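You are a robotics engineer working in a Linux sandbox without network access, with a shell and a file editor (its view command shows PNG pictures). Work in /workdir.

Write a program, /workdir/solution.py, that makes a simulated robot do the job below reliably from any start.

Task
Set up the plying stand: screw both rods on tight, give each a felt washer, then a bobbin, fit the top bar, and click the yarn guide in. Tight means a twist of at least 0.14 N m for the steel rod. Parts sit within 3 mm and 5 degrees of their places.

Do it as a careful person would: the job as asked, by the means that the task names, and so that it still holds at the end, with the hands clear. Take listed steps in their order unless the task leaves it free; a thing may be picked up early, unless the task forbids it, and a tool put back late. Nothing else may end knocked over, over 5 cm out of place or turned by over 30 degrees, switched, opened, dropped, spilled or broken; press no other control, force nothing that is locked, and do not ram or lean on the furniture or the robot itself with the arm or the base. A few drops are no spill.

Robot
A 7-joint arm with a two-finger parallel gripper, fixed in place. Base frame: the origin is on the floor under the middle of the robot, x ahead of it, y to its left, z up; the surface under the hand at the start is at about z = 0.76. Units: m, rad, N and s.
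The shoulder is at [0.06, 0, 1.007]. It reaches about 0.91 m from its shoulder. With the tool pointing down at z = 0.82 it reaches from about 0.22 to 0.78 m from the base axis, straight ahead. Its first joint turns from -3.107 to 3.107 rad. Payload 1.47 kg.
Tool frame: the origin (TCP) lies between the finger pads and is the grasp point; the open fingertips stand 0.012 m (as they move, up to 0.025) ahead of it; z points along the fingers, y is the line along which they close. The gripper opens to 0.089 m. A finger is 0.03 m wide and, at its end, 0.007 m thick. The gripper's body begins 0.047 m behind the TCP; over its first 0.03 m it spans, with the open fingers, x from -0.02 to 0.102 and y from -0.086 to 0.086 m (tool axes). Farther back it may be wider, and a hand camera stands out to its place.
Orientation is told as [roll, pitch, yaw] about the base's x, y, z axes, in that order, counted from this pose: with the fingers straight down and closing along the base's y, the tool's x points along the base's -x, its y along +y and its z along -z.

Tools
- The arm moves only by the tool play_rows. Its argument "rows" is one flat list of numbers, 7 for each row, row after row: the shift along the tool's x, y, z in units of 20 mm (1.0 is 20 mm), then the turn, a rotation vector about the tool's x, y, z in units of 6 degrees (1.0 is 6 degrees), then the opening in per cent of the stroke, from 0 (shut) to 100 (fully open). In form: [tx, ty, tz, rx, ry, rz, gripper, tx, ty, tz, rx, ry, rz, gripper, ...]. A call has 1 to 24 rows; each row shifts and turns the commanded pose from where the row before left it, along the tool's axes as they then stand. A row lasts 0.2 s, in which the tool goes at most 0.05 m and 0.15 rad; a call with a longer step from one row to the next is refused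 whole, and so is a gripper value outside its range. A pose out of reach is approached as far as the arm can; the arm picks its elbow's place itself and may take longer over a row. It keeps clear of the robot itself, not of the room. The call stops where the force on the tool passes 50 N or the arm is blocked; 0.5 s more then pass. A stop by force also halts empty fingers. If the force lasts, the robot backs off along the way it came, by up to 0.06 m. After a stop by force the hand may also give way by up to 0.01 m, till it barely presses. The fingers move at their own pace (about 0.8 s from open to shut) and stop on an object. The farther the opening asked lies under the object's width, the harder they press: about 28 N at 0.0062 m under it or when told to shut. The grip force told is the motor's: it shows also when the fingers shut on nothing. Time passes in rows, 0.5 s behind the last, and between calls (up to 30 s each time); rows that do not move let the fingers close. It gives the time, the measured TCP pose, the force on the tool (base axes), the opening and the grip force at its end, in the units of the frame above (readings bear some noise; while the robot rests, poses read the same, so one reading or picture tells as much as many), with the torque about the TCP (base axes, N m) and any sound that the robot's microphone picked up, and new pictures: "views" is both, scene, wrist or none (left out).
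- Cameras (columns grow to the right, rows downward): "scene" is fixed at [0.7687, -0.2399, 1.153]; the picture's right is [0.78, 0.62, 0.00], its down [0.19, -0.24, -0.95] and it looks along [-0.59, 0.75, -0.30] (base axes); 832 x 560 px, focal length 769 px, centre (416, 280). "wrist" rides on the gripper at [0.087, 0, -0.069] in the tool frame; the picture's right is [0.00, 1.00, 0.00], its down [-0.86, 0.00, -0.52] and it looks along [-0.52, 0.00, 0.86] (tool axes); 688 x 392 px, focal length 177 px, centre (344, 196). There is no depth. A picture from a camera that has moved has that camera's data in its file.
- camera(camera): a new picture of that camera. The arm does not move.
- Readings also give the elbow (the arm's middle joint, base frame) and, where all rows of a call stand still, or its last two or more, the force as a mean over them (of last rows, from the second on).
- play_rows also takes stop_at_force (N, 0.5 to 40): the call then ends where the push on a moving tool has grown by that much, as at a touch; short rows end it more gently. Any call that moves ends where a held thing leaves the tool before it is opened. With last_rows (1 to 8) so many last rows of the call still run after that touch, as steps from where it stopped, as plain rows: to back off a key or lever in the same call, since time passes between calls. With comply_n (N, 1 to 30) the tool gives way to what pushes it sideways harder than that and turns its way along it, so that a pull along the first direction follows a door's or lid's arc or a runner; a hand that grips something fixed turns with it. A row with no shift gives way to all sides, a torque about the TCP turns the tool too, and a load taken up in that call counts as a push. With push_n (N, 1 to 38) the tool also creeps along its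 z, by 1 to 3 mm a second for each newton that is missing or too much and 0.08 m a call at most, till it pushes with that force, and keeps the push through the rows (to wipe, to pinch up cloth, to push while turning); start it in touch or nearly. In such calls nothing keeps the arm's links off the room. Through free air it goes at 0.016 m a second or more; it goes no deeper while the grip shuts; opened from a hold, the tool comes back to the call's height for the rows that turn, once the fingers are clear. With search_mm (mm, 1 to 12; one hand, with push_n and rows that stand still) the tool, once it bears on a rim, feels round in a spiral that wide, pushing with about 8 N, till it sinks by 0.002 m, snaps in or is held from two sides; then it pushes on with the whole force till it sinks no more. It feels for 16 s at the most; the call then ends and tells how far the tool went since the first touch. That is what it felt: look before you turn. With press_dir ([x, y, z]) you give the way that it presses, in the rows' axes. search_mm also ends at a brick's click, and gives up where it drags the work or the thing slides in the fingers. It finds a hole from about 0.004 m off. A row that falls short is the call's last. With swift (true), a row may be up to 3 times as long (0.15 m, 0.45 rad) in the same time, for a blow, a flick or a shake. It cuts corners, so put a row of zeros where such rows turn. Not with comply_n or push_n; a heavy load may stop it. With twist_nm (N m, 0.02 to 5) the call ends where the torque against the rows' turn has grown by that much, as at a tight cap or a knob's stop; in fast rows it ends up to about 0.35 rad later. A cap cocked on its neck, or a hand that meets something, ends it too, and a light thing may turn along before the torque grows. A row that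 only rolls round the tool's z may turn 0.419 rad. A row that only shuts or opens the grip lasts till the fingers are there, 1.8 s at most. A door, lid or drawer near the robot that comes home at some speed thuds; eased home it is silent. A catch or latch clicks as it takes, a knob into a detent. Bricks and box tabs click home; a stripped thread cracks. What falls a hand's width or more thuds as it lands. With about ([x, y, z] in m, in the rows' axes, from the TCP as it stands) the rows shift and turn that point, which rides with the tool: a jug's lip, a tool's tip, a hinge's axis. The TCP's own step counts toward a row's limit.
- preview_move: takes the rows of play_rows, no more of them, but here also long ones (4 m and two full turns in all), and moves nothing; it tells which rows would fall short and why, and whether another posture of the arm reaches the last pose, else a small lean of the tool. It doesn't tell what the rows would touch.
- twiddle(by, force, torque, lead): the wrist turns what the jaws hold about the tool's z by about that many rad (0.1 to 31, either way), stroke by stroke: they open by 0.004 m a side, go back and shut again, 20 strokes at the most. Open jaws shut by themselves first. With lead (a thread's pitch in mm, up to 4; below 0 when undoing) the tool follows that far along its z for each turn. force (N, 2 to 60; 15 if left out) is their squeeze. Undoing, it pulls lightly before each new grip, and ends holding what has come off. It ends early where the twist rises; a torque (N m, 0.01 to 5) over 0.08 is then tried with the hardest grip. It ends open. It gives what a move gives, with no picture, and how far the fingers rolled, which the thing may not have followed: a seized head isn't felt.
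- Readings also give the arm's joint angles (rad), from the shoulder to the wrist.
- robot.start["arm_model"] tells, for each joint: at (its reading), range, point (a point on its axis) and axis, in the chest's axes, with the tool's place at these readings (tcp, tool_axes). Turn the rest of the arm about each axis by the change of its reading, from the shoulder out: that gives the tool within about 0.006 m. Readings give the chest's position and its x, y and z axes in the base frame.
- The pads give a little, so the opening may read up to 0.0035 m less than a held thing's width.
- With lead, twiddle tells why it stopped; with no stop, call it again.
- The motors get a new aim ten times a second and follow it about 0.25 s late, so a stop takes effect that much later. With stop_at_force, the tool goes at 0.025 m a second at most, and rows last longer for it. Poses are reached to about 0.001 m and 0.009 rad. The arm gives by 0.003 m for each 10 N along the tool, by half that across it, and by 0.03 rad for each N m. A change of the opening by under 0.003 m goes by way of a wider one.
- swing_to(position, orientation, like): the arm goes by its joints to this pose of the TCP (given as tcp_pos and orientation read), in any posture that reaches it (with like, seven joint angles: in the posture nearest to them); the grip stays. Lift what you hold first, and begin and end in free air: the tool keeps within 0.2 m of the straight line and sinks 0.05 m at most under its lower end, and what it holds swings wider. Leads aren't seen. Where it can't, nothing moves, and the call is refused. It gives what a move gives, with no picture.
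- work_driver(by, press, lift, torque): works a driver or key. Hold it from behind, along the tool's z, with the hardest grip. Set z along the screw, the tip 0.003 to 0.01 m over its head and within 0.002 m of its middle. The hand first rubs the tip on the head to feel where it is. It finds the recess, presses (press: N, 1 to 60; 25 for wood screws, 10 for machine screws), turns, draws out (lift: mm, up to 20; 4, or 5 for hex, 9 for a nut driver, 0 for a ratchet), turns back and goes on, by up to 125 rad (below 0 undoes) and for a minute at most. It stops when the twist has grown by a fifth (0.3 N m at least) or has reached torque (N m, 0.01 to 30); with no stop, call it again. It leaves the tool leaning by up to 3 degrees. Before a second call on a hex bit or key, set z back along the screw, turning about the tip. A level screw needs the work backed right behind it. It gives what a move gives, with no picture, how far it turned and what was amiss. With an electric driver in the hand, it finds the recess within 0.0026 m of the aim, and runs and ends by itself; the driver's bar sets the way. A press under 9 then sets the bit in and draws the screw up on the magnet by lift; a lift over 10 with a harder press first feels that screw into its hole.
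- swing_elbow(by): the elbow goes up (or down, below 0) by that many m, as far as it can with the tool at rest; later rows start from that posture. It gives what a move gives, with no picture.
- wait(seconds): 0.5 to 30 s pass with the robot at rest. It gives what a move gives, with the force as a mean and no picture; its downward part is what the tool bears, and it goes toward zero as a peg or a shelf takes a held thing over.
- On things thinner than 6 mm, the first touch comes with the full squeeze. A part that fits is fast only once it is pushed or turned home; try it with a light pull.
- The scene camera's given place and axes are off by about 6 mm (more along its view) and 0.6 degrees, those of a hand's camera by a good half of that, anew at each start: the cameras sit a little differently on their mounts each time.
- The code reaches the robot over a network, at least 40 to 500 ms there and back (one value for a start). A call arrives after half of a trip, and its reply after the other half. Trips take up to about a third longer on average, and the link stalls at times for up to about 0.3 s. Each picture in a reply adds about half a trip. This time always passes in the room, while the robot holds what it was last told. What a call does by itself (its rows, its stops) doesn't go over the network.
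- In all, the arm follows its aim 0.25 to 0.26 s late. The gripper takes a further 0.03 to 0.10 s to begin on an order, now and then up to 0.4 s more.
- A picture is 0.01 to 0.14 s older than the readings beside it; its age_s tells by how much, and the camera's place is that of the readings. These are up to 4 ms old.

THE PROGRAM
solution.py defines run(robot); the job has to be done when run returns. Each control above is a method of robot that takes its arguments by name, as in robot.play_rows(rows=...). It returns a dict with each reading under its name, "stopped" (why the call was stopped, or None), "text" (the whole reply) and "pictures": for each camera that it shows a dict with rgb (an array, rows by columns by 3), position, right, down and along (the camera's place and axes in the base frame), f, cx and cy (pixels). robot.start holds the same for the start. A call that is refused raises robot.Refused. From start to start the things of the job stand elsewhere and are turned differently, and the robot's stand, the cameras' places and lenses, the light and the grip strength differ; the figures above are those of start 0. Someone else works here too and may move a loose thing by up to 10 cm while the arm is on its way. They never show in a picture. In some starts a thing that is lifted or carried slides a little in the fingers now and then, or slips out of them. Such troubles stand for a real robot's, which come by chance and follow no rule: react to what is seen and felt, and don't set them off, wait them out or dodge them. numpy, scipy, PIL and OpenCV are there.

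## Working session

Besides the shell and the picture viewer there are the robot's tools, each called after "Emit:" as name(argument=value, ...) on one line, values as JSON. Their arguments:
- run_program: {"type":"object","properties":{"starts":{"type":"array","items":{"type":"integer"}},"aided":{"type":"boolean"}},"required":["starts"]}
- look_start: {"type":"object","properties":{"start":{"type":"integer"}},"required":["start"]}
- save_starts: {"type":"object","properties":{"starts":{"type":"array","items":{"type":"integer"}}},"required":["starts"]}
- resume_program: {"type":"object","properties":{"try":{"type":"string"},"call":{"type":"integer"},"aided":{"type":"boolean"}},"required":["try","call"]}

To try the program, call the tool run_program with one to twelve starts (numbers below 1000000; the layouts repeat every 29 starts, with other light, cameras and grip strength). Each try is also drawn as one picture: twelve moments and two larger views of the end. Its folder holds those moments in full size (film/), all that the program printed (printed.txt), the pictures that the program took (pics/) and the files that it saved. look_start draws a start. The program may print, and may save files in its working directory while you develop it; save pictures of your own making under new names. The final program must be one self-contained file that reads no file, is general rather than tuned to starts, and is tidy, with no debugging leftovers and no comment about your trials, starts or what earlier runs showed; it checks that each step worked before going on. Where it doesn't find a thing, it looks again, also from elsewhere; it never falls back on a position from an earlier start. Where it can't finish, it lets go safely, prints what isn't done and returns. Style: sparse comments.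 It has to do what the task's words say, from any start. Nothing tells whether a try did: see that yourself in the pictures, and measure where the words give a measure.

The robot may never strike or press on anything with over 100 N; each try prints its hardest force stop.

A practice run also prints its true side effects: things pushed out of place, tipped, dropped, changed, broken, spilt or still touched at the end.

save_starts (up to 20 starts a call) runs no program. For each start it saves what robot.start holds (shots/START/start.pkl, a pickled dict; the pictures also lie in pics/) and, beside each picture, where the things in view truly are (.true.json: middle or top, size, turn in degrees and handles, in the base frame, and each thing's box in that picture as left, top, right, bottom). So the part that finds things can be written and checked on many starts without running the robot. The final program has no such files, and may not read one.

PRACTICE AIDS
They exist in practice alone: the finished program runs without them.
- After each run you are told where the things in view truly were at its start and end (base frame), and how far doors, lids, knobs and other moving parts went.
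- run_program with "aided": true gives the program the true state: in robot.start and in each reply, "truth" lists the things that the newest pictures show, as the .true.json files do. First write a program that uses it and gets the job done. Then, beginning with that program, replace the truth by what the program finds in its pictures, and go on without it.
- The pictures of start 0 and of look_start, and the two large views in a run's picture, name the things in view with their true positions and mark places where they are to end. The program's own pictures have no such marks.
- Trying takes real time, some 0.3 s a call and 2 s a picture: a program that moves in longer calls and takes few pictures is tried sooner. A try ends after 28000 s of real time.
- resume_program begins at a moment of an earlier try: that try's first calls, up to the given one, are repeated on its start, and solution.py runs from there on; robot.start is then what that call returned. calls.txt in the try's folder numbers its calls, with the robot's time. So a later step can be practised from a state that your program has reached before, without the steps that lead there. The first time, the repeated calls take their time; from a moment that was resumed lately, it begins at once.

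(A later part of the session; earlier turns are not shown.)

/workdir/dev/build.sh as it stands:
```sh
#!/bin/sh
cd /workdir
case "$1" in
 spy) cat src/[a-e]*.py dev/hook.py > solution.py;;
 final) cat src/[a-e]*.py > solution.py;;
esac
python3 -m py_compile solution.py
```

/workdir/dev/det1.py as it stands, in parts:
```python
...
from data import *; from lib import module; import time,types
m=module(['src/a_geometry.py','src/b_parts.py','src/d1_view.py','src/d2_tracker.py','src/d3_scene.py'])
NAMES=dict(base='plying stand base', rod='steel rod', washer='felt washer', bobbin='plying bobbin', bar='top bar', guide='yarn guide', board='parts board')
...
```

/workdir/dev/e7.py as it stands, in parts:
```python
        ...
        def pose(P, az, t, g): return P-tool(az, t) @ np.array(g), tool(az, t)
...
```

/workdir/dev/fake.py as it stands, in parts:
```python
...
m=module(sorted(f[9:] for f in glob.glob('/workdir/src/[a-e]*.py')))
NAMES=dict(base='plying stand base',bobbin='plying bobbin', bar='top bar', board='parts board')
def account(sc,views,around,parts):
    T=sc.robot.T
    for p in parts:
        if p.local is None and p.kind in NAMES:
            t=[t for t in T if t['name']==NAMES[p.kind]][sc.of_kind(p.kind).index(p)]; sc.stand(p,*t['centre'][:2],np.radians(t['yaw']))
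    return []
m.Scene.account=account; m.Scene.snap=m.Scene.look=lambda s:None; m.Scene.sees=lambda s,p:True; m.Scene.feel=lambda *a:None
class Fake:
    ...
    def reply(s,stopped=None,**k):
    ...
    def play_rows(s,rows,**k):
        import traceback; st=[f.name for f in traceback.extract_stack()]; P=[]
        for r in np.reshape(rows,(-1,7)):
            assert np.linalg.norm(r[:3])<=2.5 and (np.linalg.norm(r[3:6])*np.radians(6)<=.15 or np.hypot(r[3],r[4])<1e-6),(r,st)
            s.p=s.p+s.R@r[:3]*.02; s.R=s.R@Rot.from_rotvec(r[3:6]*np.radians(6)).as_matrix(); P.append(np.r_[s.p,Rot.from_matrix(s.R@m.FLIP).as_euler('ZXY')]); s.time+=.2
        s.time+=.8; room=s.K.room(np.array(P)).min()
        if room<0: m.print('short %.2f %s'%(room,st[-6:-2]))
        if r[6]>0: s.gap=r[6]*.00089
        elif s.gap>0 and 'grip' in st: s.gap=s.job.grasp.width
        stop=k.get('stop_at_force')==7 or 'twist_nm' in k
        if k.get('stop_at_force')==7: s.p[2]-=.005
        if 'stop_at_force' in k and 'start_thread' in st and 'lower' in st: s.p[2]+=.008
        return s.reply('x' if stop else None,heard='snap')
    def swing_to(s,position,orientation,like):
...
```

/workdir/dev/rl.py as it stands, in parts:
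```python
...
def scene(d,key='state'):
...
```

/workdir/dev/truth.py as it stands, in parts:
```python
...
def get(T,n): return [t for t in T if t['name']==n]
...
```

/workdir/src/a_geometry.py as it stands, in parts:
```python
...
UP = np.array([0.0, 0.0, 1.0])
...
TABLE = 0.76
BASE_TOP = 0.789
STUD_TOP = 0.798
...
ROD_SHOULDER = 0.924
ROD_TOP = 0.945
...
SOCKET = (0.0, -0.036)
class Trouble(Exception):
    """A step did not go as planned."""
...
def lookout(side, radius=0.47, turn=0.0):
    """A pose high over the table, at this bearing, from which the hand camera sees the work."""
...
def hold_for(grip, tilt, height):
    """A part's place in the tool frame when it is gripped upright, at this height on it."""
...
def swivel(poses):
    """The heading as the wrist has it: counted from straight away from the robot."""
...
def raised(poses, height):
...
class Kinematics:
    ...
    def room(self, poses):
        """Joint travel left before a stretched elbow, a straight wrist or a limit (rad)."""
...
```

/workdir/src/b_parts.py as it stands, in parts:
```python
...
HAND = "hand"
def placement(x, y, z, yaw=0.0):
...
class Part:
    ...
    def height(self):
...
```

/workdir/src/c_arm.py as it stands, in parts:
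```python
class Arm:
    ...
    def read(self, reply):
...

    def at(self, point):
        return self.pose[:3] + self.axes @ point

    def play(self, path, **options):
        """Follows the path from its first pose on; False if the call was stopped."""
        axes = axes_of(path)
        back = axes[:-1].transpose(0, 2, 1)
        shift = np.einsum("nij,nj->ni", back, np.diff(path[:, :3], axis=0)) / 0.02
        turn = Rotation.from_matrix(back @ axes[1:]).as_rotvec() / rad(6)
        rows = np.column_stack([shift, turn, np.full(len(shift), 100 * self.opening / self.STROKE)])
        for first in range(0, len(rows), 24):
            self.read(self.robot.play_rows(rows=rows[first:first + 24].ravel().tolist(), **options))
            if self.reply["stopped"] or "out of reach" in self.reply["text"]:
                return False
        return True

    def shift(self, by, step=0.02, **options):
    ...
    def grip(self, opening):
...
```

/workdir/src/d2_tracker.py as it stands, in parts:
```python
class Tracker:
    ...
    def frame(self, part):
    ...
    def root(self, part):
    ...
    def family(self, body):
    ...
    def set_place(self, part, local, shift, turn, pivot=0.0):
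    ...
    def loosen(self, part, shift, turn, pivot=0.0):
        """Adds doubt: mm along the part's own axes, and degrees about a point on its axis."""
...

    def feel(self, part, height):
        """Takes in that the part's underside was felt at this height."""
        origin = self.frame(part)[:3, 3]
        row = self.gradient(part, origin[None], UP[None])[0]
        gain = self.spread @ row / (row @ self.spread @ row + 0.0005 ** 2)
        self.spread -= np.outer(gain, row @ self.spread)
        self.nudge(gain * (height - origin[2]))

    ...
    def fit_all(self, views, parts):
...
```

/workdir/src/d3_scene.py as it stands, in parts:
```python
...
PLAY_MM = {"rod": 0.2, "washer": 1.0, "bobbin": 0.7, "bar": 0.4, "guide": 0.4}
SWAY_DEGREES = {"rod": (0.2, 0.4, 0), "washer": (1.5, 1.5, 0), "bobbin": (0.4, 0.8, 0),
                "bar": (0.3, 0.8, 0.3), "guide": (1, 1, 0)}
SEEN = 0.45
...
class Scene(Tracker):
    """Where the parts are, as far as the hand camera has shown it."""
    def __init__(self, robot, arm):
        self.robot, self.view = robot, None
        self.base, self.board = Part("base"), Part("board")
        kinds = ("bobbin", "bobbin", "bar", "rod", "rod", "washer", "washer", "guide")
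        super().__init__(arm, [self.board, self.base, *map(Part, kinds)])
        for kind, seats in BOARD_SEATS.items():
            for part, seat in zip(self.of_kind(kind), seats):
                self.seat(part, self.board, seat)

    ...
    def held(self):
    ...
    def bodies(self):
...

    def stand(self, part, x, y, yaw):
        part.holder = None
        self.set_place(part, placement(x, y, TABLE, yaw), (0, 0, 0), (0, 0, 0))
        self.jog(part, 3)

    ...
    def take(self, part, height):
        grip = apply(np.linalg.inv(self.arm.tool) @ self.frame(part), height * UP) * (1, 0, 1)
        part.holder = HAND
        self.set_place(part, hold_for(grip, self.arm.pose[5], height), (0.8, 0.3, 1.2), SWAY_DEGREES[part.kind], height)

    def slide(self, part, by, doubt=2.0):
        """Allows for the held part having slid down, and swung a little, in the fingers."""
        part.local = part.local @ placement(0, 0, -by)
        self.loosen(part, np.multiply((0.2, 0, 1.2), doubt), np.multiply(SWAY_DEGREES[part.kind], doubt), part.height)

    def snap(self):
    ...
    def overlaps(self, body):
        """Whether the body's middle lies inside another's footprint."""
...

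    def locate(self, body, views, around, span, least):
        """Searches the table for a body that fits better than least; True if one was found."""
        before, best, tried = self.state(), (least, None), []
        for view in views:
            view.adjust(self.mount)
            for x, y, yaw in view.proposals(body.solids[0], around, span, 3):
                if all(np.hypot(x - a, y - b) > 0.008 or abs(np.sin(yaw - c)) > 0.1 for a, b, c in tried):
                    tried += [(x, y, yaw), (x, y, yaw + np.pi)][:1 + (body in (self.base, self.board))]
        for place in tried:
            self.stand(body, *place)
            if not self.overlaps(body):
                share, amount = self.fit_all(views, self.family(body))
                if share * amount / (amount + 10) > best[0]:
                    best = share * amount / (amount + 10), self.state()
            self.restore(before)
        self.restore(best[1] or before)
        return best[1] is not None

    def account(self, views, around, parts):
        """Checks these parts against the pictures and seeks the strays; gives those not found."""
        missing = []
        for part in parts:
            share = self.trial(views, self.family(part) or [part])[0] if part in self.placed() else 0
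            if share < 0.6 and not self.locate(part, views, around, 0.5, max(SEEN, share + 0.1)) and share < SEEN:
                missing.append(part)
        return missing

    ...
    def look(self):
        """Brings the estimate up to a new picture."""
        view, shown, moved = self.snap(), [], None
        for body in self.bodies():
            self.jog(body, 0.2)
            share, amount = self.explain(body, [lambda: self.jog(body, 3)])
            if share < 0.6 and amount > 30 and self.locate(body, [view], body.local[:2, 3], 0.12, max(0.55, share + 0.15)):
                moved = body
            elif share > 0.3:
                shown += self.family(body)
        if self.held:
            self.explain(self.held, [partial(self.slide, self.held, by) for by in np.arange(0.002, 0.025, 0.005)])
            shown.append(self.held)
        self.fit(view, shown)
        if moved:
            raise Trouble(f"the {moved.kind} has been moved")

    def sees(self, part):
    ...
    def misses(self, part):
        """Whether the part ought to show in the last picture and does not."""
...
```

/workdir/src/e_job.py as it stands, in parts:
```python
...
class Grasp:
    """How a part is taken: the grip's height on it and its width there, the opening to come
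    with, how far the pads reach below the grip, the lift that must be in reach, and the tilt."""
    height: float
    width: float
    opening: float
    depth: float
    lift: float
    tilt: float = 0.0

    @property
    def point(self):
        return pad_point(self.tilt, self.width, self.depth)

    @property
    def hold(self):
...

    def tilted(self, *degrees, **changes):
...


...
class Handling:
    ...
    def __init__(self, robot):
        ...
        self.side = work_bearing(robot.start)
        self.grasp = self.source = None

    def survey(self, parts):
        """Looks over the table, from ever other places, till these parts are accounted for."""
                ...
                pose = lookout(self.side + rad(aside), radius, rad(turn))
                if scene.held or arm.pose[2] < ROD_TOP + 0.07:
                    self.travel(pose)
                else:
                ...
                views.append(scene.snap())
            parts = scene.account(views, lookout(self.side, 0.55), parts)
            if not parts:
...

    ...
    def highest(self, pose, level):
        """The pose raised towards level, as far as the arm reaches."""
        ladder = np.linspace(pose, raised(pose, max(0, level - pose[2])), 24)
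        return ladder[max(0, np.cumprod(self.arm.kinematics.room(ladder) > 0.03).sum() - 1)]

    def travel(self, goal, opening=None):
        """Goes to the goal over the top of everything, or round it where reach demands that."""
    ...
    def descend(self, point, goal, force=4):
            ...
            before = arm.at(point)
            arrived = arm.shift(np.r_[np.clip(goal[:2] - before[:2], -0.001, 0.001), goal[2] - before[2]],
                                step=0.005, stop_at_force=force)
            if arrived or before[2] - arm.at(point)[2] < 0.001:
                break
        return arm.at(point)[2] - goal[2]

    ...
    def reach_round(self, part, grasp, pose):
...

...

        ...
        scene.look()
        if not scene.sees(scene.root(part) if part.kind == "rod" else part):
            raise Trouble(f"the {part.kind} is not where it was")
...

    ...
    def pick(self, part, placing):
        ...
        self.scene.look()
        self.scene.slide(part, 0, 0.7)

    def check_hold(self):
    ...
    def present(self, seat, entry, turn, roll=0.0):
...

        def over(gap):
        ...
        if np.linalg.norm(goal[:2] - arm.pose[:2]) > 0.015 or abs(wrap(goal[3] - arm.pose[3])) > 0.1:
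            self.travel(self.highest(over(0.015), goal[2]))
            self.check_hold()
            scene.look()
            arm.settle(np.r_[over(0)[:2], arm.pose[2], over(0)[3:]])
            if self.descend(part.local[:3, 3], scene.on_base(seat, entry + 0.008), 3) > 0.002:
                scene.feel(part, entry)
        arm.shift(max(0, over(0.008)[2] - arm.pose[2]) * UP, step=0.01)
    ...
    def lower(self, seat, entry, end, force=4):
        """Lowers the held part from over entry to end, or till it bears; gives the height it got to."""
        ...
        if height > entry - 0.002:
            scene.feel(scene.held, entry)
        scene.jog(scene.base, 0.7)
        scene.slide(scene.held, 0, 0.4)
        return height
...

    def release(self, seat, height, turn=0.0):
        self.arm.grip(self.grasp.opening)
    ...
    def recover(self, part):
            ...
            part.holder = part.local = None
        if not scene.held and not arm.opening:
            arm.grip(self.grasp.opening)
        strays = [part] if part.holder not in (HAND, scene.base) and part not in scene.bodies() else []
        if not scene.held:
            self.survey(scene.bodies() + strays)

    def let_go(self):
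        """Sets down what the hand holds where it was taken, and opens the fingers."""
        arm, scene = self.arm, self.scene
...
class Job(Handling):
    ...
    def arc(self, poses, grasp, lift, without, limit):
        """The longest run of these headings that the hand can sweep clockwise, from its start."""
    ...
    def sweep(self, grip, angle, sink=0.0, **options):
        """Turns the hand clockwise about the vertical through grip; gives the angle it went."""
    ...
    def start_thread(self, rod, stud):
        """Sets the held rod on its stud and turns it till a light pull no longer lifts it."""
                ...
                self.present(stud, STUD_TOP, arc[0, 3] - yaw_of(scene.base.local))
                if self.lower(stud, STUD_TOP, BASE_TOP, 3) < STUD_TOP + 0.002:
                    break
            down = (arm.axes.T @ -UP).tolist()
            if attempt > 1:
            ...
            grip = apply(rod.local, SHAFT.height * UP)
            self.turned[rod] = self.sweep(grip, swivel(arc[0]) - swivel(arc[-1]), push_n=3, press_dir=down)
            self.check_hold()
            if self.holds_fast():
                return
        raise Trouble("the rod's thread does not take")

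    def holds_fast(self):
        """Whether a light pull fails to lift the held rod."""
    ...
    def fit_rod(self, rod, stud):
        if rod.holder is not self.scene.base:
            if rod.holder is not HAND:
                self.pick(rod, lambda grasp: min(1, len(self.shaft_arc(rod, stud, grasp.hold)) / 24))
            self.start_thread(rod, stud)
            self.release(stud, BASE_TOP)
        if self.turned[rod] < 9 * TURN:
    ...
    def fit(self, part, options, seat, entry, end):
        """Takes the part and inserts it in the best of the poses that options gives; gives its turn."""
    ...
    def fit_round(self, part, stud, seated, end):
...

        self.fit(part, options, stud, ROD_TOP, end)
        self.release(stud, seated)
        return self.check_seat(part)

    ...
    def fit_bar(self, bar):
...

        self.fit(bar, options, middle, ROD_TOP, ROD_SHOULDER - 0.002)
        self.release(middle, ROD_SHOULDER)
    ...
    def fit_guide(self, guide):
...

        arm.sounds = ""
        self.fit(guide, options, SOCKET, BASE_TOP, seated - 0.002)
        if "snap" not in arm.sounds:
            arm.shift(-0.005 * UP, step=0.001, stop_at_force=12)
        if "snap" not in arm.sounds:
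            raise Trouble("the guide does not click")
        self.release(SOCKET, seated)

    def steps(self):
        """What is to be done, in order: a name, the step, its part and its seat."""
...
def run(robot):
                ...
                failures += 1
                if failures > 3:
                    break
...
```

```bash
cd /workdir; cp -r src old/src_015; python3 - <<'E'
import re
def sub(f,a,b):
    s=open(f).read(); assert s.count(a)==1,(f,a,s.count(a)); open(f,'w').write(s.replace(a,b))
A,D2,D3,J='src/c_arm.py','src/d2_tracker.py','src/d3_scene.py','src/e_job.py'
sub(A,''' or "out of reach" in self.reply["text"]:''',':')
sub(A,'''    def at(self, point):''','''    @property
    def clicked(self):
        return self.sounds.rfind("snap") > self.sounds.rfind("pop")

    def at(self, point):''')
sub(D2,'''    def feel(self, part, height):
        """Takes in that the part's underside was felt at this height."""''','''    def measure(self, part, height):
        """Takes in that the part's underside is at this height."""''')
sub(D3,'"rod": (0.2, 0.4, 0)','"rod": (0.2, 0.3, 0)')
sub(D3,'self.robot, self.view = robot, None','self.robot, self.view, self.gripped = robot, None, None')
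sub(D3,'''        part.holder = HAND
        self.set_place(part, hold_for(grip, self.arm.pose[5], height), (0.8, 0.3, 1.2), SWAY_DEGREES[part.kind], height)

    def slide(self, part, by, doubt=2.0):
        """Allows for the held part having slid down, and swung a little, in the fingers."""
        part.local = part.local @ placement(0, 0, -by)
        self.loosen(part, np.multiply((0.2, 0, 1.2), doubt), np.multiply(SWAY_DEGREES[part.kind], doubt), part.height)
''','''        part.holder, self.gripped = HAND, (hold_for(grip, self.arm.pose[5], height), height)
        self.slide(0, 1)

    def slide(self, by, doubt=2.0):
        """Takes the held part to have slid down so far since it was gripped."""
        (local, height), part = self.gripped, self.held
        self.set_place(part, local @ placement(0, 0, -by), (0.8, 0.3, 1.2 * doubt),
                       np.multiply(SWAY_DEGREES[part.kind], doubt), height)

    def shake(self, doubt):
        """Allows for the held part having shifted a little in the fingers."""
        self.loosen(self.held, np.multiply((0.2, 0, 1.2), doubt),
                    np.multiply(SWAY_DEGREES[self.held.kind], doubt), self.gripped[1])

    def feel(self, height):
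        """Takes in that the held part's underside was felt at this height."""
        if abs(self.frame(self.held)[2, 3] - height) > 0.003:
            self.slide((self.arm.tool @ self.gripped[0])[2, 3] - height)
        self.measure(self.held, height)
''')
sub(D3,'''[partial(self.slide, self.held, by) for by in np.arange(0.002, 0.025, 0.005)]''','''[partial(self.slide, by) for by in np.arange(0, 0.025, 0.004)]''')
sub(D3,'''    def locate(self, body, views, around, span, least):
        """Searches the table for a body that fits better than least; True if one was found."""''','''    def locate(self, body, views, around, span, least, seats=()):
        """Searches these seats and the table for a fit better than least; True if there is one."""''')
sub(D3,'''        for place in tried:
            self.stand(body, *place)
            if not self.overlaps(body):
                share, amount = self.fit_all(views, self.family(body))
''','''        for change in [partial(self.drop, body, *seat) for seat in seats] + [partial(self.stand, body, *p) for p in tried]:
            change()
            if body.holder or not self.overlaps(body):
                share, amount = self.fit_all(views, self.family(body) or [body])
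''')
sub(D3,'''    def stand(self, part, x, y, yaw):''','''    def drop(self, part, holder, local):
        """Takes the part to have fallen onto a seat, perhaps a little askew."""
        part.holder = holder
        self.set_place(part, local, (1.5, 1.5, 1), (2, 2, 0))

    def stand(self, part, x, y, yaw):''')
sub(D3,'''    def account(self, views, around, parts):''','''    def account(self, views, around, parts, seats):''')
sub(D3,'''            if share < 0.6 and not self.locate(part, views, around, 0.5, max(SEEN, share + 0.1)) and share < SEEN:
                missing.append(part)
''','''            if share < 0.6:
                found = self.locate(part, views, around, 0.5, max(SEEN, share + 0.1), seats.get(part, ()))
                missing += [part] * (not found and share < SEEN)
''')
sub(J,'''        self.grasp = self.source = None
''','''        self.grasp = self.source = None
        self.seats = {part: [(part.holder, part.local)] if part.holder else [] for part in self.scene.parts}
''')
sub(J,'''                if scene.held or arm.pose[2] < ROD_TOP + 0.07:
                    self.travel(pose)''','''                if scene.view or arm.pose[2] < ROD_TOP + 0.07:
                    self.travel(pose)''')
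sub(J,'lookout(self.side, 0.55), parts)','lookout(self.side, 0.55), parts, self.seats)')
sub(J,'''self.arm.kinematics.room(ladder) > 0.03''','''self.arm.kinematics.room(raised(ladder, 0.008)) > 0.03''')
sub(J,'''            arrived = arm.shift(np.r_[np.clip(goal[:2] - before[:2], -0.001, 0.001), goal[2] - before[2]],
                                step=0.005, stop_at_force=force)
            if arrived or before[2] - arm.at(point)[2] < 0.001:
''','''            way = np.clip(goal - before, (-0.001, -0.001, -1), (0.001, 0.001, 0))
            if arm.shift(way, step=0.005, stop_at_force=force) or arm.clicked or before[2] - arm.at(point)[2] < 0.001:
''')
sub(J,'''        if not scene.sees(scene.root(part) if part.kind == "rod" else part):''','''        if scene.misses(scene.root(part) if part.kind == "rod" else part):''')
sub(J,'''        self.scene.slide(part, 0, 0.7)''','''        self.scene.shake(0.7)''')
sub(J,'''            self.travel(self.highest(over(0.015), goal[2]))
            self.check_hold()
''','''            self.travel(self.highest(over(0.015), goal[2]))
        if arm.pose[2] > over(0.011)[2]:
            self.check_hold()
''')
sub(J,'''                scene.feel(part, entry)''','''                scene.feel(entry)''')
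sub(J,'''            scene.feel(scene.held, entry)''','''            scene.feel(entry)''')
sub(J,'''        scene.slide(scene.held, 0, 0.4)''','''        scene.shake(0.4)''')
sub(J,'''        if not scene.held and not arm.opening:
            arm.grip(self.grasp.opening)
        strays = [part] if part.holder not in (HAND, scene.base) and part not in scene.bodies() else []
        if not scene.held:
            self.survey(scene.bodies() + strays)
''','''        if not scene.held:
            if not arm.opening:
                arm.grip(self.grasp.opening)
            self.survey(scene.bodies() + [part] * (part.holder is not scene.base and part not in scene.bodies()))
''')
sub(J,'''                if self.lower(stud, STUD_TOP, BASE_TOP, 3) < STUD_TOP + 0.002:
                    break
''','''                if abs(self.lower(stud, STUD_TOP, BASE_TOP - 0.015, 3) - STUD_TOP + 0.001) < 0.003:
                    break
                scene.feel(STUD_TOP)
''')
sub(J,'''            self.turned[rod] = self.sweep(grip, swivel(arc[0]) - swivel(arc[-1]), push_n=3, press_dir=down)
            self.check_hold()
            if self.holds_fast():
                return
''','''            turned = self.sweep(grip, swivel(arc[0]) - swivel(arc[-1]), push_n=3, press_dir=down)
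            self.check_hold()
            if self.holds_fast():
                return turned
''')
sub(J,'''        if rod.holder is not self.scene.base:
            if rod.holder is not HAND:''','''        if rod not in self.turned:
            self.expect(rod, stud, STUD_TOP)
            if rod.holder is not HAND:''')
sub(J,'''            self.start_thread(rod, stud)
''','''            self.turned[rod] = self.start_thread(rod, stud)
''')
sub(J,'''    def release(self, seat, height, turn=0.0):''','''    def expect(self, part, seat, height, turn=0.0):
        """Notes the seat as a place to look for the part, should it get lost."""
        self.seats[part].append((self.scene.base, placement(*seat, height - TABLE, turn)))

    def release(self, seat, height, turn=0.0):''')
sub(J,'''        self.fit(part, options, stud, ROD_TOP, end)
        self.release(stud, seated)
''','''        if part.holder is not self.scene.base:
            self.expect(part, stud, seated)
            self.fit(part, options, stud, ROD_TOP, end)
            self.release(stud, seated)
''')
sub(J,'''        self.fit(bar, options''','''        self.expect(bar, middle, ROD_SHOULDER)
        self.fit(bar, options''')
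sub(J,'''        arm.sounds = ""
        self.fit(guide, options, SOCKET, BASE_TOP, seated - 0.002)
        if "snap" not in arm.sounds:
            arm.shift(-0.005 * UP, step=0.001, stop_at_force=12)
        if "snap" not in arm.sounds:
            raise Trouble("the guide does not click")
        self.release(SOCKET, seated)
''','''        arm.sounds = ""
        self.expect(guide, SOCKET, seated)
        self.fit(guide, options, SOCKET, BASE_TOP, seated - 0.002)
        if not arm.clicked:
            arm.shift(-0.005 * UP, step=0.001, stop_at_force=12)
        self.release(SOCKET, seated)
        if not arm.clicked:
            raise Trouble("the guide does not click")
''')
sub(J,'failures > 3','failures > 5')
sub('dev/fake.py','def account(sc,views,around,parts):','def account(sc,views,around,parts,seats):')
sub('dev/fake.py',"m.Scene.snap=m.Scene.look=lambda s:None; m.Scene.sees=lambda s,p:True;","m.Scene.snap=m.Scene.look=lambda s:setattr(s,'view',1); m.Scene.sees=lambda s,p:True; m.Scene.misses=lambda s,p:False;")
sub('dev/fake.py',"s.p[2]+=.008","s.p[2]+=.023")
sub('dev/fake.py',"heard='snap')","heard='snap'*('fit_guide' in st and 'lower' in st))")
E
grep -n "heard" runs/01[45]_*/trace.txt | grep -o "heard: [a-z, ]*" | sort | uniq -c
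export OMP_NUM_THREADS=1; (python3 dev/fake.py $(seq 0 2 28) > /tmp/f0 2>&1 &  python3 dev/fake.py $(seq 1 2 27) > /tmp/f1 2>&1; wait); cat /tmp/f0 /tmp/f1 | sort -n | cut -c1-200
```

```text
      1 heard: pop
      2 heard: snap
      4 heard: snap stopped in row 
      2 heard: thud
      1 heard: thud stopped in row 
0 side 42 rod0 rod-12 was0 was0 bob-12 bob-20 bar0 gui10 OK sim 450 cpu 13
1 side 41 rod0 rod0 was0 was0 bob0 bob0 bar0 gui10 OK sim 420 cpu 13
2 side 49 rod0 rod0 was0 was0 bob-20 bob-12 bar0 gui-10 OK sim 450 cpu 13
3 side 53 rod-20 rod-12 was-20 was0 bob-20 bob-12 bar-30 gui10 OK sim 544 cpu 16
4 side 37 rod0 rod-12 was0 was0 bob0 bob-12 bar0 gui10 OK sim 453 cpu 13
5 side 55 rod0 rod0 was0 was0 bob-12 bob0 bar10 gui10 OK sim 432 cpu 13
6 side 46 rod-12 rod-20 was0 was0 bob-12 bob-12 bar0 gui-5s OK sim 482 cpu 14
7 side 41 rod0 rod0 was0 was0 bob0 bob0 bar0 gui10 OK sim 447 cpu 12
8 side 45 rod0 rod0 was-12 was-12 bob-12 bob0 bar0 gui-10 OK sim 460 cpu 14
9 side 40 rod0 rod0 was0 was0 bob0 bob-12 bar0 gui10 OK sim 450 cpu 13
10 side 47 rod-20 rod-20 was-12 was0 bob-12 bob0 bar-10 gui10 OK sim 471 cpu 17
11 side 41 rod-20 rod-28 was-12 was-12 bob-20 bob-20 bar-10 gui-10 OK sim 587 cpu 20
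12 side 44 rod-12 rod-12 was0 was0 bob-12 bob-12 bar0 gui10 OK sim 461 cpu 13
13 side 52 rod-12 rod-12 was-12 was0 bob-12 bob0 bar-30 gui10 OK sim 451 cpu 13
14 side 39 rod0 rod0 was0 was0 bob0 bob0 bar-10 gui10 OK sim 439 cpu 12
15 side 50 rod0 rod0 was0 was-12 bob-12 bob-12 bar0 gui-10 OK sim 477 cpu 14
16 side 42 rod-12 rod-12 was0 was0 bob-12 bob0 bar-10 gui10 OK sim 470 cpu 13
17 side 36 rod-12 rod-12 was0 was0 bob0 bob0 bar-10 gui10 OK sim 463 cpu 13
18 side 53 rod-12 rod-12 was-12 was0 bob-12 bob-28 bar-10 gui10 OK sim 466 cpu 13
19 side 38 rod0 rod0 was0 was0 bob-12 bob0 bar0 gui10 OK sim 455 cpu 11
20 side 43 rod0 rod0 was0 was0 bob0 bob0 bar0 gui10 OK sim 445 cpu 13
21 side 32 rod-20 rod-28 was-20 was-12 bob-20 bob-12 bar-10 gui10 OK sim 541 cpu 16
22 side 47 rod0 rod0 was0 was0 bob0 bob-12 bar0 gui10 OK sim 481 cpu 11
23 side 39 rod0 rod-12 was0 was0 bob0 bob0 bar0 gui10 OK sim 469 cpu 11
24 side 36 rod0 rod0 was0 was0 bob-12 bob0 bar0 gui10 OK sim 440 cpu 11
25 side 48 rod-12 rod-12 was0 was0 bob-20 bob0 bar-20 gui10 OK sim 467 cpu 11
26 side 45 rod-12 rod-12 was-12 was-12 bob-20 bob-20 bar0 gui-10s OK sim 589 cpu 14
27 side 41 rod-12 rod-12 was-12 was0 bob-20 bob0 bar0 gui10 OK sim 552 cpu 11
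28 side 51 rod0 rod-12 was0 was0 bob0 bob-12 bar0 gui10 OK sim 452 cpu 9
```

```bash
cd /workdir; dev/build.sh spy
```

```text
(no output)
```

Emit:
run_program(starts=[30,32,33,34,36,37,38,39,11,41,42,26], aided=true)

```text
start 30: the program ran to its end; ended at 657 s after 337 calls; force stops 0; side effects: none; picture: runs/016_start30/film.png
truly, at the start (base frame, m): plying stand base middle [0.352, 0.306, 0.779], turned 126.0 degrees; felt washer middle [0.519, 0.227, 0.789], turned -50.0 degrees; plying bobbin middle [0.483, 0.403, 0.81], turned -9.0 degrees; felt washer middle [0.564, 0.174, 0.789], turned -50.0 degrees; plying bobbin middle [0.27, 0.464, 0.81], turned -12.0 degrees; top bar middle [0.367, 0.573, 0.767], turned 125.0 degrees; steel rod middle [0.568, 0.262, 0.856], turned -50.0 degrees; steel rod middle [0.607, 0.217, 0.856], turned -50.0 degrees; yarn guide middle [0.496, 0.162, 0.81], turned -50.0 degrees; parts board middle [0.542, 0.201, 0.775], turned -50.0 degrees; ball winder crank middle [0.693, 0.311, 0.823], turned to 0.0 degrees (shut 0.0, open 360.0); ball winder chuck middle [0.748, 0.468, 0.811], turned to 0.0 degrees (shut 0.0, open 360.0); ball winder core middle [0.537, 0.665, 0.807], turned -45.0 degrees; ball winder core middle [0.438, 0.679, 0.807], turned -45.0 degrees; ball winder guide arm middle [0.849, 0.411, 0.868], turned to 0.0 degrees (shut 0.0, open 75.0)
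truly, at the end (base frame, m): plying stand base middle [0.35, 0.305, 0.779], turned 127.0 degrees; plying bobbin middle [0.307, 0.336, 0.861], turned 12.0 degrees; plying bobbin middle [0.367, 0.255, 0.861], turned 62.0 degrees; top bar middle [0.338, 0.296, 0.931], turned -53.0 degrees; steel rod middle [0.368, 0.256, 0.867], turned -5.0 degrees; steel rod middle [0.307, 0.335, 0.867], turned 10.0 degrees; yarn guide middle [0.379, 0.327, 0.821], turned -53.0 degrees; parts board middle [0.541, 0.2, 0.775], turned -50.0 degrees; ball winder crank middle [0.693, 0.311, 0.823], turned to 0.0 degrees (shut 0.0, open 360.0)
truly, parts that move: ball winder crank turns from 0 (shut) to 360 (open) degrees: 0 at the start, 0 to 0 on the way, 0 at the end; ball winder chuck turns from 0 (shut) to 360 (open) degrees: 0 at the start, 0 to 0 on the way, 0 at the end; ball winder guide arm turns from 0 (shut) to 75 (open) degrees: 0 at the start, 0 to 0 on the way, 0 at the end
The plying stand is set up.

start 32: the program ran to its end; ended at 841 s after 447 calls; force stops 0; side effects: none; picture: runs/016_start32/film.png
truly, at the start (base frame, m): plying stand base middle [0.489, 0.523, 0.779], turned 58.0 degrees; felt washer middle [0.542, 0.38, 0.789], turned -39.0 degrees; plying bobbin middle [0.194, 0.586, 0.81], turned -77.0 degrees; felt washer middle [0.595, 0.337, 0.789], turned -39.0 degrees; plying bobbin middle [0.301, 0.52, 0.81], turned 160.0 degrees; top bar middle [0.226, 0.804, 0.767], turned 56.0 degrees; steel rod middle [0.583, 0.424, 0.856], turned -39.0 degrees; steel rod middle [0.629, 0.386, 0.856], turned -39.0 degrees; yarn guide middle [0.53, 0.312, 0.81], turned -39.0 degrees; parts board middle [0.568, 0.359, 0.775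], turned -39.0 degrees
truly, at the end (base frame, m): plying stand base middle [0.489, 0.523, 0.779], turned 58.0 degrees; plying bobbin middle [0.449, 0.488, 0.861], turned 49.0 degrees; plying bobbin middle [0.502, 0.574, 0.861], turned -117.0 degrees; top bar middle [0.475, 0.531, 0.931], turned 58.0 degrees; steel rod middle [0.502, 0.573, 0.867], turned 75.0 degrees; steel rod middle [0.449, 0.489, 0.867], turned 131.0 degrees; yarn guide middle [0.52, 0.503, 0.821], turned -135.0 degrees; parts board middle [0.568, 0.359, 0.775], turned -39.0 degrees
truly, parts that move: ball winder crank turns from 0 (shut) to 360 (open) degrees: 0 at the start, 0 to 0 on the way, 0 at the end; ball winder chuck turns from 0 (shut) to 360 (open) degrees: 0 at the start, 0 to 0 on the way, 0 at the end; ball winder guide arm turns from 0 (shut) to 75 (open) degrees: 0 at the start, 0 to 0 on the way, 0 at the end
Trouble with a felt washer: the washer does not go on.
The plying stand is set up.

start 33: the program ran to its end; ended at 527 s after 326 calls; force stops 0; side effects: none; picture: runs/016_start33/film.png
truly, at the start (base frame, m): plying stand base middle [0.435, 0.301, 0.779], turned 175.0 degrees; felt washer middle [0.597, 0.218, 0.789], turned -44.0 degrees; plying bobbin middle [0.334, 0.429, 0.81], turned 137.0 degrees; felt washer middle [0.647, 0.171, 0.789], turned -44.0 degrees; plying bobbin middle [0.469, 0.534, 0.81], turned -127.0 degrees; top bar middle [0.233, 0.589, 0.767], turned -149.0 degrees; steel rod middle [0.642, 0.259, 0.856], turned -44.0 degrees; steel rod middle [0.685, 0.217, 0.856], turned -44.0 degrees; yarn guide middle [0.58, 0.151, 0.81], turned -44.0 degrees; parts board middle [0.622, 0.195, 0.775],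 turned -44.0 degrees; ball winder crank middle [0.763, 0.311, 0.823], turned to 0.0 degrees (shut 0.0, open 360.0); ball winder core middle [0.509, 0.679, 0.807], turned -45.0 degrees
truly, at the end (base frame, m): plying stand base middle [0.435, 0.301, 0.779], turned 175.0 degrees; felt washer middle [0.384, 0.29, 0.808], turned -156.0 degrees; plying bobbin middle [0.383, 0.289, 0.861], turned -24.0 degrees; felt washer middle [0.483, 0.281, 0.808], turned 83.0 degrees; plying bobbin middle [0.483, 0.281, 0.861], turned -92.0 degrees; top bar middle [0.434, 0.285, 0.931], turned 175.0 degrees; steel rod middle [0.384, 0.289, 0.867], turned -178.0 degrees; steel rod middle [0.483, 0.281, 0.867], turned 158.0 degrees; yarn guide middle [0.438, 0.337, 0.821], turned -5.0 degrees; parts board middle [0.622, 0.194, 0.775], turned -44.0 degrees; ball winder crank middle [0.763, 0.311, 0.823], turned to 0.0 degrees (shut 0.0, open 360.0)
truly, parts that move: ball winder crank turns from 0 (shut) to 360 (open) degrees: 0 at the start, 0 to 0 on the way, 0 at the end; ball winder chuck turns from 0 (shut) to 360 (open) degrees: 0 at the start, 0 to 0 on the way, 0 at the end; ball winder guide arm turns from 0 (shut) to 75 (open) degrees: 0 at the start, 0 to 0 on the way, 0 at the end
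The plying stand is set up.

start 34: the program ran to its end; ended at 835 s after 579 calls; force stops 0; side effects: none; picture: runs/016_start34/film.png
truly, at the start (base frame, m): plying stand base middle [0.427, 0.444, 0.779], turned 121.0 degrees; felt washer middle [0.471, 0.276, 0.789], turned -47.0 degrees; plying bobbin middle [0.187, 0.69, 0.81], turned 6.0 degrees; felt washer middle [0.518, 0.225, 0.789], turned -47.0 degrees; plying bobbin middle [0.297, 0.574, 0.81], turned -78.0 degrees; top bar middle [0.259, 0.416, 0.767], turned 112.0 degrees; steel rod middle [0.518, 0.313, 0.856], turned -47.0 degrees; steel rod middle [0.559, 0.27, 0.856], turned -47.0 degrees; yarn guide middle [0.451, 0.21, 0.81], turned -47.0 degrees
truly, at the end (base frame, m): plying stand base middle [0.426, 0.443, 0.779], turned 120.0 degrees; plying bobbin middle [0.438, 0.392, 0.861], turned -131.0 degrees; plying bobbin middle [0.388, 0.478, 0.861], turned -119.0 degrees; top bar middle [0.413, 0.436, 0.931], turned -60.0 degrees; steel rod middle [0.388, 0.479, 0.867], turned -1.0 degrees; steel rod middle [0.438, 0.392, 0.867], turned 1.0 degrees; yarn guide middle [0.458, 0.462, 0.821], turned -60.0 degrees; parts board middle [0.494, 0.251, 0.775], turned -47.0 degrees
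truly, parts that move: ball winder crank turns from 0 (shut) to 360 (open) degrees: 0 at the start, 0 to 0 on the way, 0 at the end; ball winder chuck turns from 0 (shut) to 360 (open) degrees: 0 at the start, 0 to 0 on the way, 0 at the end; ball winder guide arm turns from 0 (shut) to 75 (open) degrees: 0 at the start, 0 to 0 on the way, 0 at the end
Trouble with a bobbin: the bobbin slipped out of the fingers.
The plying stand is set up.

start 36: the program ran to its end; ended at 640 s after 350 calls; force stops 0; side effects: none; picture: runs/016_start36/film.png
truly, at the start (base frame, m): plying stand base middle [0.405, 0.324, 0.779], turned 142.0 degrees; felt washer middle [0.551, 0.179, 0.789], turned -39.0 degrees; plying bobbin middle [0.252, 0.409, 0.81], turned 14.0 degrees; felt washer middle [0.605, 0.136, 0.789], turned -39.0 degrees; plying bobbin middle [0.289, 0.577, 0.81], turned -7.0 degrees; top bar middle [0.447, 0.519, 0.767], turned 168.0 degrees; steel rod middle [0.592, 0.223, 0.856], turned -39.0 degrees; steel rod middle [0.639, 0.186, 0.856], turned -39.0 degrees; yarn guide middle [0.541, 0.111, 0.81], turned -39.0 degrees
truly, at the end (base frame, m): plying stand base middle [0.404, 0.323, 0.779], turned 142.0 degrees; plying bobbin middle [0.356, 0.341, 0.861], turned 173.0 degrees; felt washer middle [0.435, 0.28, 0.808], turned 81.0 degrees; plying bobbin middle [0.433, 0.279, 0.861], turned -59.0 degrees; top bar middle [0.395, 0.31, 0.931], turned -38.0 degrees; steel rod middle [0.355, 0.342, 0.867], turned -136.0 degrees; steel rod middle [0.434, 0.28, 0.867], turned -132.0 degrees; yarn guide middle [0.427, 0.352, 0.821], turned -38.0 degrees; parts board middle [0.578, 0.157, 0.775], turned -39.0 degrees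; ball winder core middle [0.474, 0.644, 0.807], turned -45.0 degrees; ball winder crank middle [0.728, 0.276, 0.823], turned to 0.0 degrees (shut 0.0, open 360.0)
truly, parts that move: ball winder crank turns from 0 (shut) to 360 (open) degrees: 0 at the start, 0 to 0 on the way, 0 at the end; ball winder chuck turns from 0 (shut) to 360 (open) degrees: 0 at the start, 0 to 0 on the way, 0 at the end; ball winder guide arm turns from 0 (shut) to 75 (open) degrees: 0 at the start, 0 to 0 on the way, 0 at the end
The plying stand is set up.

start 37: the program ran to its end; ended at 885 s after 664 calls; force stops 0; side effects: none; picture: runs/016_start37/film.png
truly, at the start (base frame, m): plying stand base middle [0.349, 0.378, 0.779], turned -42.0 degrees; felt washer middle [0.48, 0.259, 0.789], turned -64.0 degrees; plying bobbin middle [0.243, 0.326, 0.81], turned 36.0 degrees; felt washer middle [0.51, 0.197, 0.789], turned -64.0 degrees; plying bobbin middle [0.402, 0.533, 0.81], turned -26.0 degrees; top bar middle [0.102, 0.548, 0.767], turned -166.0 degrees; steel rod middle [0.536, 0.282, 0.856], turned -64.0 degrees; steel rod middle [0.562, 0.228, 0.856], turned -64.0 degrees; yarn guide middle [0.441, 0.202, 0.81], turned -64.0 degrees; ball winder core middle [0.403, 0.714, 0.807], turned -45.0 degrees
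truly, at the end (base frame, m): plying stand base middle [0.348, 0.377, 0.779], turned -42.0 degrees; felt washer middle [0.322, 0.423, 0.808], turned 178.0 degrees; plying bobbin middle [0.321, 0.422, 0.861], turned 15.0 degrees; felt washer middle [0.396, 0.357, 0.808], turned 99.0 degrees; plying bobbin middle [0.396, 0.355, 0.861], turned 129.0 degrees; top bar middle [0.359, 0.389, 0.931], turned -42.0 degrees; steel rod middle [0.396, 0.356, 0.867], turned -17.0 degrees; steel rod middle [0.322, 0.422, 0.867], turned 1.0 degrees; yarn guide middle [0.285, 0.305, 0.778], turned -42.0 degrees; parts board middle [0.495, 0.228, 0.775], turned -64.0 degrees; ball winder crank middle [0.657, 0.347, 0.823], turned to 0.0 degrees (shut 0.0, open 360.0)
truly, parts that move: ball winder crank turns from 0 (shut) to 360 (open) degrees: 0 at the start, 0 to 0 on the way, 0 at the end; ball winder chuck turns from 0 (shut) to 360 (open) degrees: 0 at the start, 0 to 0 on the way, 0 at the end; ball winder guide arm turns from 0 (shut) to 75 (open) degrees: 0 at the start, 0 to 0 on the way, 0 at the end
Trouble with the yarn guide: the guide does not click.
Trouble with the yarn guide: the fingers missed the guide.
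Trouble with the yarn guide: the fingers missed the guide.
Trouble with the yarn guide: the fingers missed the guide.
Trouble with the yarn guide: the fingers missed the guide.
Trouble with the yarn guide: the fingers missed the guide.
Not done: the yarn guide

start 38: the program ran to its end; ended at 824 s after 537 calls; force stops 0; side effects: none; picture: runs/016_start38/film.png
truly, at the start (base frame, m): plying stand base middle [0.389, 0.458, 0.779], turned 28.0 degrees; felt washer middle [0.504, 0.204, 0.789], turned -51.0 degrees; plying bobbin middle [0.204, 0.393, 0.81], turned 92.0 degrees; felt washer middle [0.548, 0.151, 0.789], turned -51.0 degrees; plying bobbin middle [0.319, 0.281, 0.81], turned 7.0 degrees; top bar middle [0.131, 0.545, 0.767], turned -42.0 degrees; steel rod middle [0.553, 0.239, 0.856], turned -51.0 degrees; steel rod middle [0.591, 0.192, 0.856], turned -51.0 degrees; yarn guide middle [0.479, 0.14, 0.81], turned -51.0 degrees; parts board middle [0.526, 0.178, 0.775], turned -51.0 degrees
truly, at the end (base frame, m): plying stand base middle [0.387, 0.456, 0.779], turned 29.0 degrees; plying bobbin middle [0.336, 0.445, 0.861], turned 32.0 degrees; plying bobbin middle [0.423, 0.493, 0.861], turned -175.0 degrees; top bar middle [0.379, 0.47, 0.931], turned -151.0 degrees; steel rod middle [0.423, 0.494, 0.867], turned -132.0 degrees; steel rod middle [0.336, 0.445, 0.867], turned -143.0 degrees; yarn guide middle [0.54, 0.208, 0.787], turned 9.0 degrees; parts board middle [0.526, 0.178, 0.775], turned -51.0 degrees; ball winder crank middle [0.693, 0.311, 0.823], turned to 0.0 degrees (shut 0.0, open 360.0)
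truly, parts that move: ball winder crank turns from 0 (shut) to 360 (open) degrees: 0 at the start, 0 to 0 on the way, 0 at the end; ball winder chuck turns from 0 (shut) to 360 (open) degrees: 0 at the start, 0 to 0 on the way, 0 at the end; ball winder guide arm turns from 0 (shut) to 75 (open) degrees: 0 at the start, 0 to 0 on the way, 0 at the end
Trouble with the yarn guide: the arm was stopped on its way.
Giving up: no free way for the hand.
Not done: the yarn guide

start 39: the program ran to its end; ended at 601 s after 371 calls; force stops 0; side effects: none; picture: runs/016_start39/film.png
truly, at the start (base frame, m): plying stand base middle [0.485, 0.455, 0.779], turned -118.0 degrees; felt washer middle [0.603, 0.379, 0.789], turned -51.0 degrees; plying bobbin middle [0.211, 0.611, 0.81], turned 163.0 degrees; felt washer middle [0.646, 0.326, 0.789], turned -51.0 degrees; plying bobbin middle [0.33, 0.521, 0.81], turned 42.0 degrees; top bar middle [0.289, 0.663, 0.767], turned 124.0 degrees; steel rod middle [0.652, 0.414, 0.856], turned -51.0 degrees; steel rod middle [0.69, 0.367, 0.856], turned -51.0 degrees; yarn guide middle [0.578, 0.315, 0.81], turned -51.0 degrees
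truly, at the end (base frame, m): plying stand base middle [0.484, 0.455, 0.779], turned -118.0 degrees; plying bobbin middle [0.474, 0.403, 0.861], turned 150.0 degrees; plying bobbin middle [0.522, 0.491, 0.861], turned -79.0 degrees; top bar middle [0.499, 0.447, 0.931], turned 62.0 degrees; steel rod middle [0.522, 0.491, 0.867], turned 94.0 degrees; steel rod middle [0.475, 0.403, 0.867], turned 122.0 degrees; yarn guide middle [0.452, 0.472, 0.821], turned 62.0 degrees; parts board middle [0.624, 0.352, 0.775], turned -51.0 degrees
truly, parts that move: ball winder crank turns from 0 (shut) to 360 (open) degrees: 0 at the start, 0 to 0 on the way, 0 at the end; ball winder chuck turns from 0 (shut) to 360 (open) degrees: 0 at the start, 0 to 0 on the way, 0 at the end; ball winder guide arm turns from 0 (shut) to 75 (open) degrees: 0 at the start, 0 to 0 on the way, 0 at the end
The plying stand is set up.

start 11: the program ran to its end; ended at 794 s after 377 calls; force stops 0; side effects: none; picture: runs/016_start11/film.png
truly, at the start (base frame, m): plying stand base middle [0.55, 0.472, 0.779], turned -44.0 degrees; felt washer middle [0.677, 0.305, 0.789], turned -43.0 degrees; plying bobbin middle [0.37, 0.514, 0.81], turned 127.0 degrees; felt washer middle [0.727, 0.258, 0.789], turned -43.0 degrees; plying bobbin middle [0.416, 0.605, 0.81], turned 105.0 degrees; top bar middle [0.425, 0.359, 0.767], turned -162.0 degrees; steel rod middle [0.721, 0.346, 0.856], turned -43.0 degrees; steel rod middle [0.765, 0.305, 0.856], turned -43.0 degrees; yarn guide middle [0.661, 0.238, 0.81], turned -43.0 degrees; parts board middle [0.702, 0.282, 0.775], turned -43.0 degrees
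truly, at the end (base frame, m): plying stand base middle [0.549, 0.472, 0.779], turned -44.0 degrees; plying bobbin middle [0.596, 0.448, 0.861], turned 157.0 degrees; plying bobbin middle [0.525, 0.518, 0.861], turned 174.0 degrees; top bar middle [0.56, 0.483, 0.931], turned 136.0 degrees; steel rod middle [0.596, 0.448, 0.867], turned 60.0 degrees; steel rod middle [0.525, 0.518, 0.867], turned 50.0 degrees; yarn guide middle [0.524, 0.446, 0.821], turned -44.0 degrees; parts board middle [0.701, 0.282, 0.775], turned -43.0 degrees
truly, parts that move: ball winder crank turns from 0 (shut) to 360 (open) degrees: 0 at the start, 0 to 0 on the way, 0 at the end; ball winder chuck turns from 0 (shut) to 360 (open) degrees: 0 at the start, 0 to 0 on the way, 0 at the end; ball winder guide arm turns from 0 (shut) to 75 (open) degrees: 0 at the start, 0 to 0 on the way, 0 at the end
The plying stand is set up.

start 41: the program ran to its end; ended at 716 s after 383 calls; force stops 0; side effects: none; picture: runs/016_start41/film.png
truly, at the start (base frame, m): plying stand base middle [0.489, 0.41, 0.779], turned 39.0 degrees; felt washer middle [0.58, 0.309, 0.789], turned -46.0 degrees; plying bobbin middle [0.364, 0.523, 0.81], turned -37.0 degrees; felt washer middle [0.628, 0.259, 0.789], turned -46.0 degrees; plying bobbin middle [0.283, 0.636, 0.81], turned 72.0 degrees; top bar middle [0.199, 0.557, 0.767], turned 165.0 degrees; steel rod middle [0.627, 0.347, 0.856], turned -46.0 degrees; steel rod middle [0.668, 0.304, 0.856], turned -46.0 degrees; yarn guide middle [0.561, 0.242, 0.81], turned -46.0 degrees
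truly, at the end (base frame, m): plying stand base middle [0.489, 0.409, 0.779], turned 39.0 degrees; felt washer middle [0.517, 0.454, 0.808], turned -170.0 degrees; plying bobbin middle [0.517, 0.453, 0.861], turned -112.0 degrees; plying bobbin middle [0.44, 0.39, 0.861], turned -142.0 degrees; top bar middle [0.479, 0.421, 0.931], turned 39.0 degrees; steel rod middle [0.518, 0.453, 0.867], turned 160.0 degrees; steel rod middle [0.44, 0.39, 0.867], turned 101.0 degrees; yarn guide middle [0.512, 0.382, 0.821], turned -141.0 degrees; parts board middle [0.604, 0.284, 0.775], turned -46.0 degrees
truly, parts that move: ball winder crank turns from 0 (shut) to 360 (open) degrees: 0 at the start, 0 to 0 on the way, 0 at the end; ball winder chuck turns from 0 (shut) to 360 (open) degrees: 0 at the start, 0 to 0 on the way, 0 at the end; ball winder guide arm turns from 0 (shut) to 75 (open) degrees: 0 at the start, 0 to 0 on the way, 0 at the end
Trouble with a felt washer: the washer does not go on.
The plying stand is set up.

start 42: the program ran to its end; ended at 614 s after 329 calls; force stops 0; side effects: none; picture: runs/016_start42/film.png
truly, at the start (base frame, m): plying stand base middle [0.486, 0.448, 0.779], turned 42.0 degrees; felt washer middle [0.594, 0.352, 0.789], turned -75.0 degrees; plying bobbin middle [0.356, 0.548, 0.81], turned 126.0 degrees; felt washer middle [0.611, 0.285, 0.789], turned -75.0 degrees; plying bobbin middle [0.22, 0.628, 0.81], turned 46.0 degrees; top bar middle [0.513, 0.667, 0.767], turned -132.0 degrees; steel rod middle [0.653, 0.363, 0.856], turned -75.0 degrees; steel rod middle [0.668, 0.305, 0.856], turned -75.0 degrees; yarn guide middle [0.545, 0.303, 0.81], turned -75.0 degrees; parts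 board middle [0.603, 0.319, 0.775], turned -75.0 degrees; ball winder crank middle [0.799, 0.417, 0.823], turned to 0.0 degrees (shut 0.0, open 360.0)
truly, at the end (base frame, m): plying stand base middle [0.485, 0.448, 0.779], turned 42.0 degrees; plying bobbin middle [0.512, 0.493, 0.861], turned 22.0 degrees; plying bobbin middle [0.438, 0.427, 0.861], turned -116.0 degrees; top bar middle [0.474, 0.46, 0.931], turned -139.0 degrees; steel rod middle [0.437, 0.427, 0.867], turned 86.0 degrees; steel rod middle [0.512, 0.493, 0.867], turned 26.0 degrees; yarn guide middle [0.509, 0.421, 0.821], turned -138.0 degrees; parts board middle [0.603, 0.319, 0.775], turned -75.0 degrees
truly, parts that move: ball winder crank turns from 0 (shut) to 360 (open) degrees: 0 at the start, 0 to 0 on the way, 0 at the end; ball winder chuck turns from 0 (shut) to 360 (open) degrees: 0 at the start, 0 to 0 on the way, 0 at the end; ball winder guide arm turns from 0 (shut) to 75 (open) degrees: 0 at the start, 0 to 0 on the way, 0 at the end
The plying stand is set up.

start 26: the program ran to its end; ended at 984 s after 492 calls; force stops 0; side effects: none; picture: runs/016_start26/film.png
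truly, at the start (base frame, m): plying stand base middle [0.563, 0.486, 0.779], turned 132.0 degrees; felt washer middle [0.51, 0.289, 0.789], turned -39.0 degrees; plying bobbin middle [0.41, 0.398, 0.81], turned 88.0 degrees; felt washer middle [0.563, 0.245, 0.789], turned -39.0 degrees; plying bobbin middle [0.384, 0.548, 0.81], turned -34.0 degrees; top bar middle [0.222, 0.616, 0.767], turned -134.0 degrees; steel rod middle [0.551, 0.332, 0.856], turned -39.0 degrees; steel rod middle [0.598, 0.295, 0.856], turned -39.0 degrees; yarn guide middle [0.499, 0.22, 0.81], turned -39.0 degrees; parts board middle [0.537, 0.267, 0.775], turned -39.0 degrees; ball winder crank middle [0.764, 0.382, 0.823], turned to 0.0 degrees (shut 0.0, open 360.0)
truly, at the end (base frame, m): plying stand base middle [0.562, 0.486, 0.779], turned 132.0 degrees; plying bobbin middle [0.518, 0.513, 0.861], turned -137.0 degrees; plying bobbin middle [0.583, 0.439, 0.861], turned -133.0 degrees; top bar middle [0.55, 0.475, 0.931], turned -48.0 degrees; steel rod middle [0.517, 0.513, 0.867], turned -26.0 degrees; steel rod middle [0.583, 0.438, 0.867], turned -5.0 degrees; yarn guide middle [0.589, 0.51, 0.821], turned -48.0 degrees; parts board middle [0.537, 0.267, 0.775], turned -39.0 degrees
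truly, parts that move: ball winder crank turns from 0 (shut) to 360 (open) degrees: 0 at the start, 0 to 0 on the way, 0 at the end; ball winder chuck turns from 0 (shut) to 360 (open) degrees: 0 at the start, 0 to 0 on the way, 0 at the end; ball winder guide arm turns from 0 (shut) to 75 (open) degrees: 0 at the start, 0 to 0 on the way, 0 at the end
The plying stand is set up.
```

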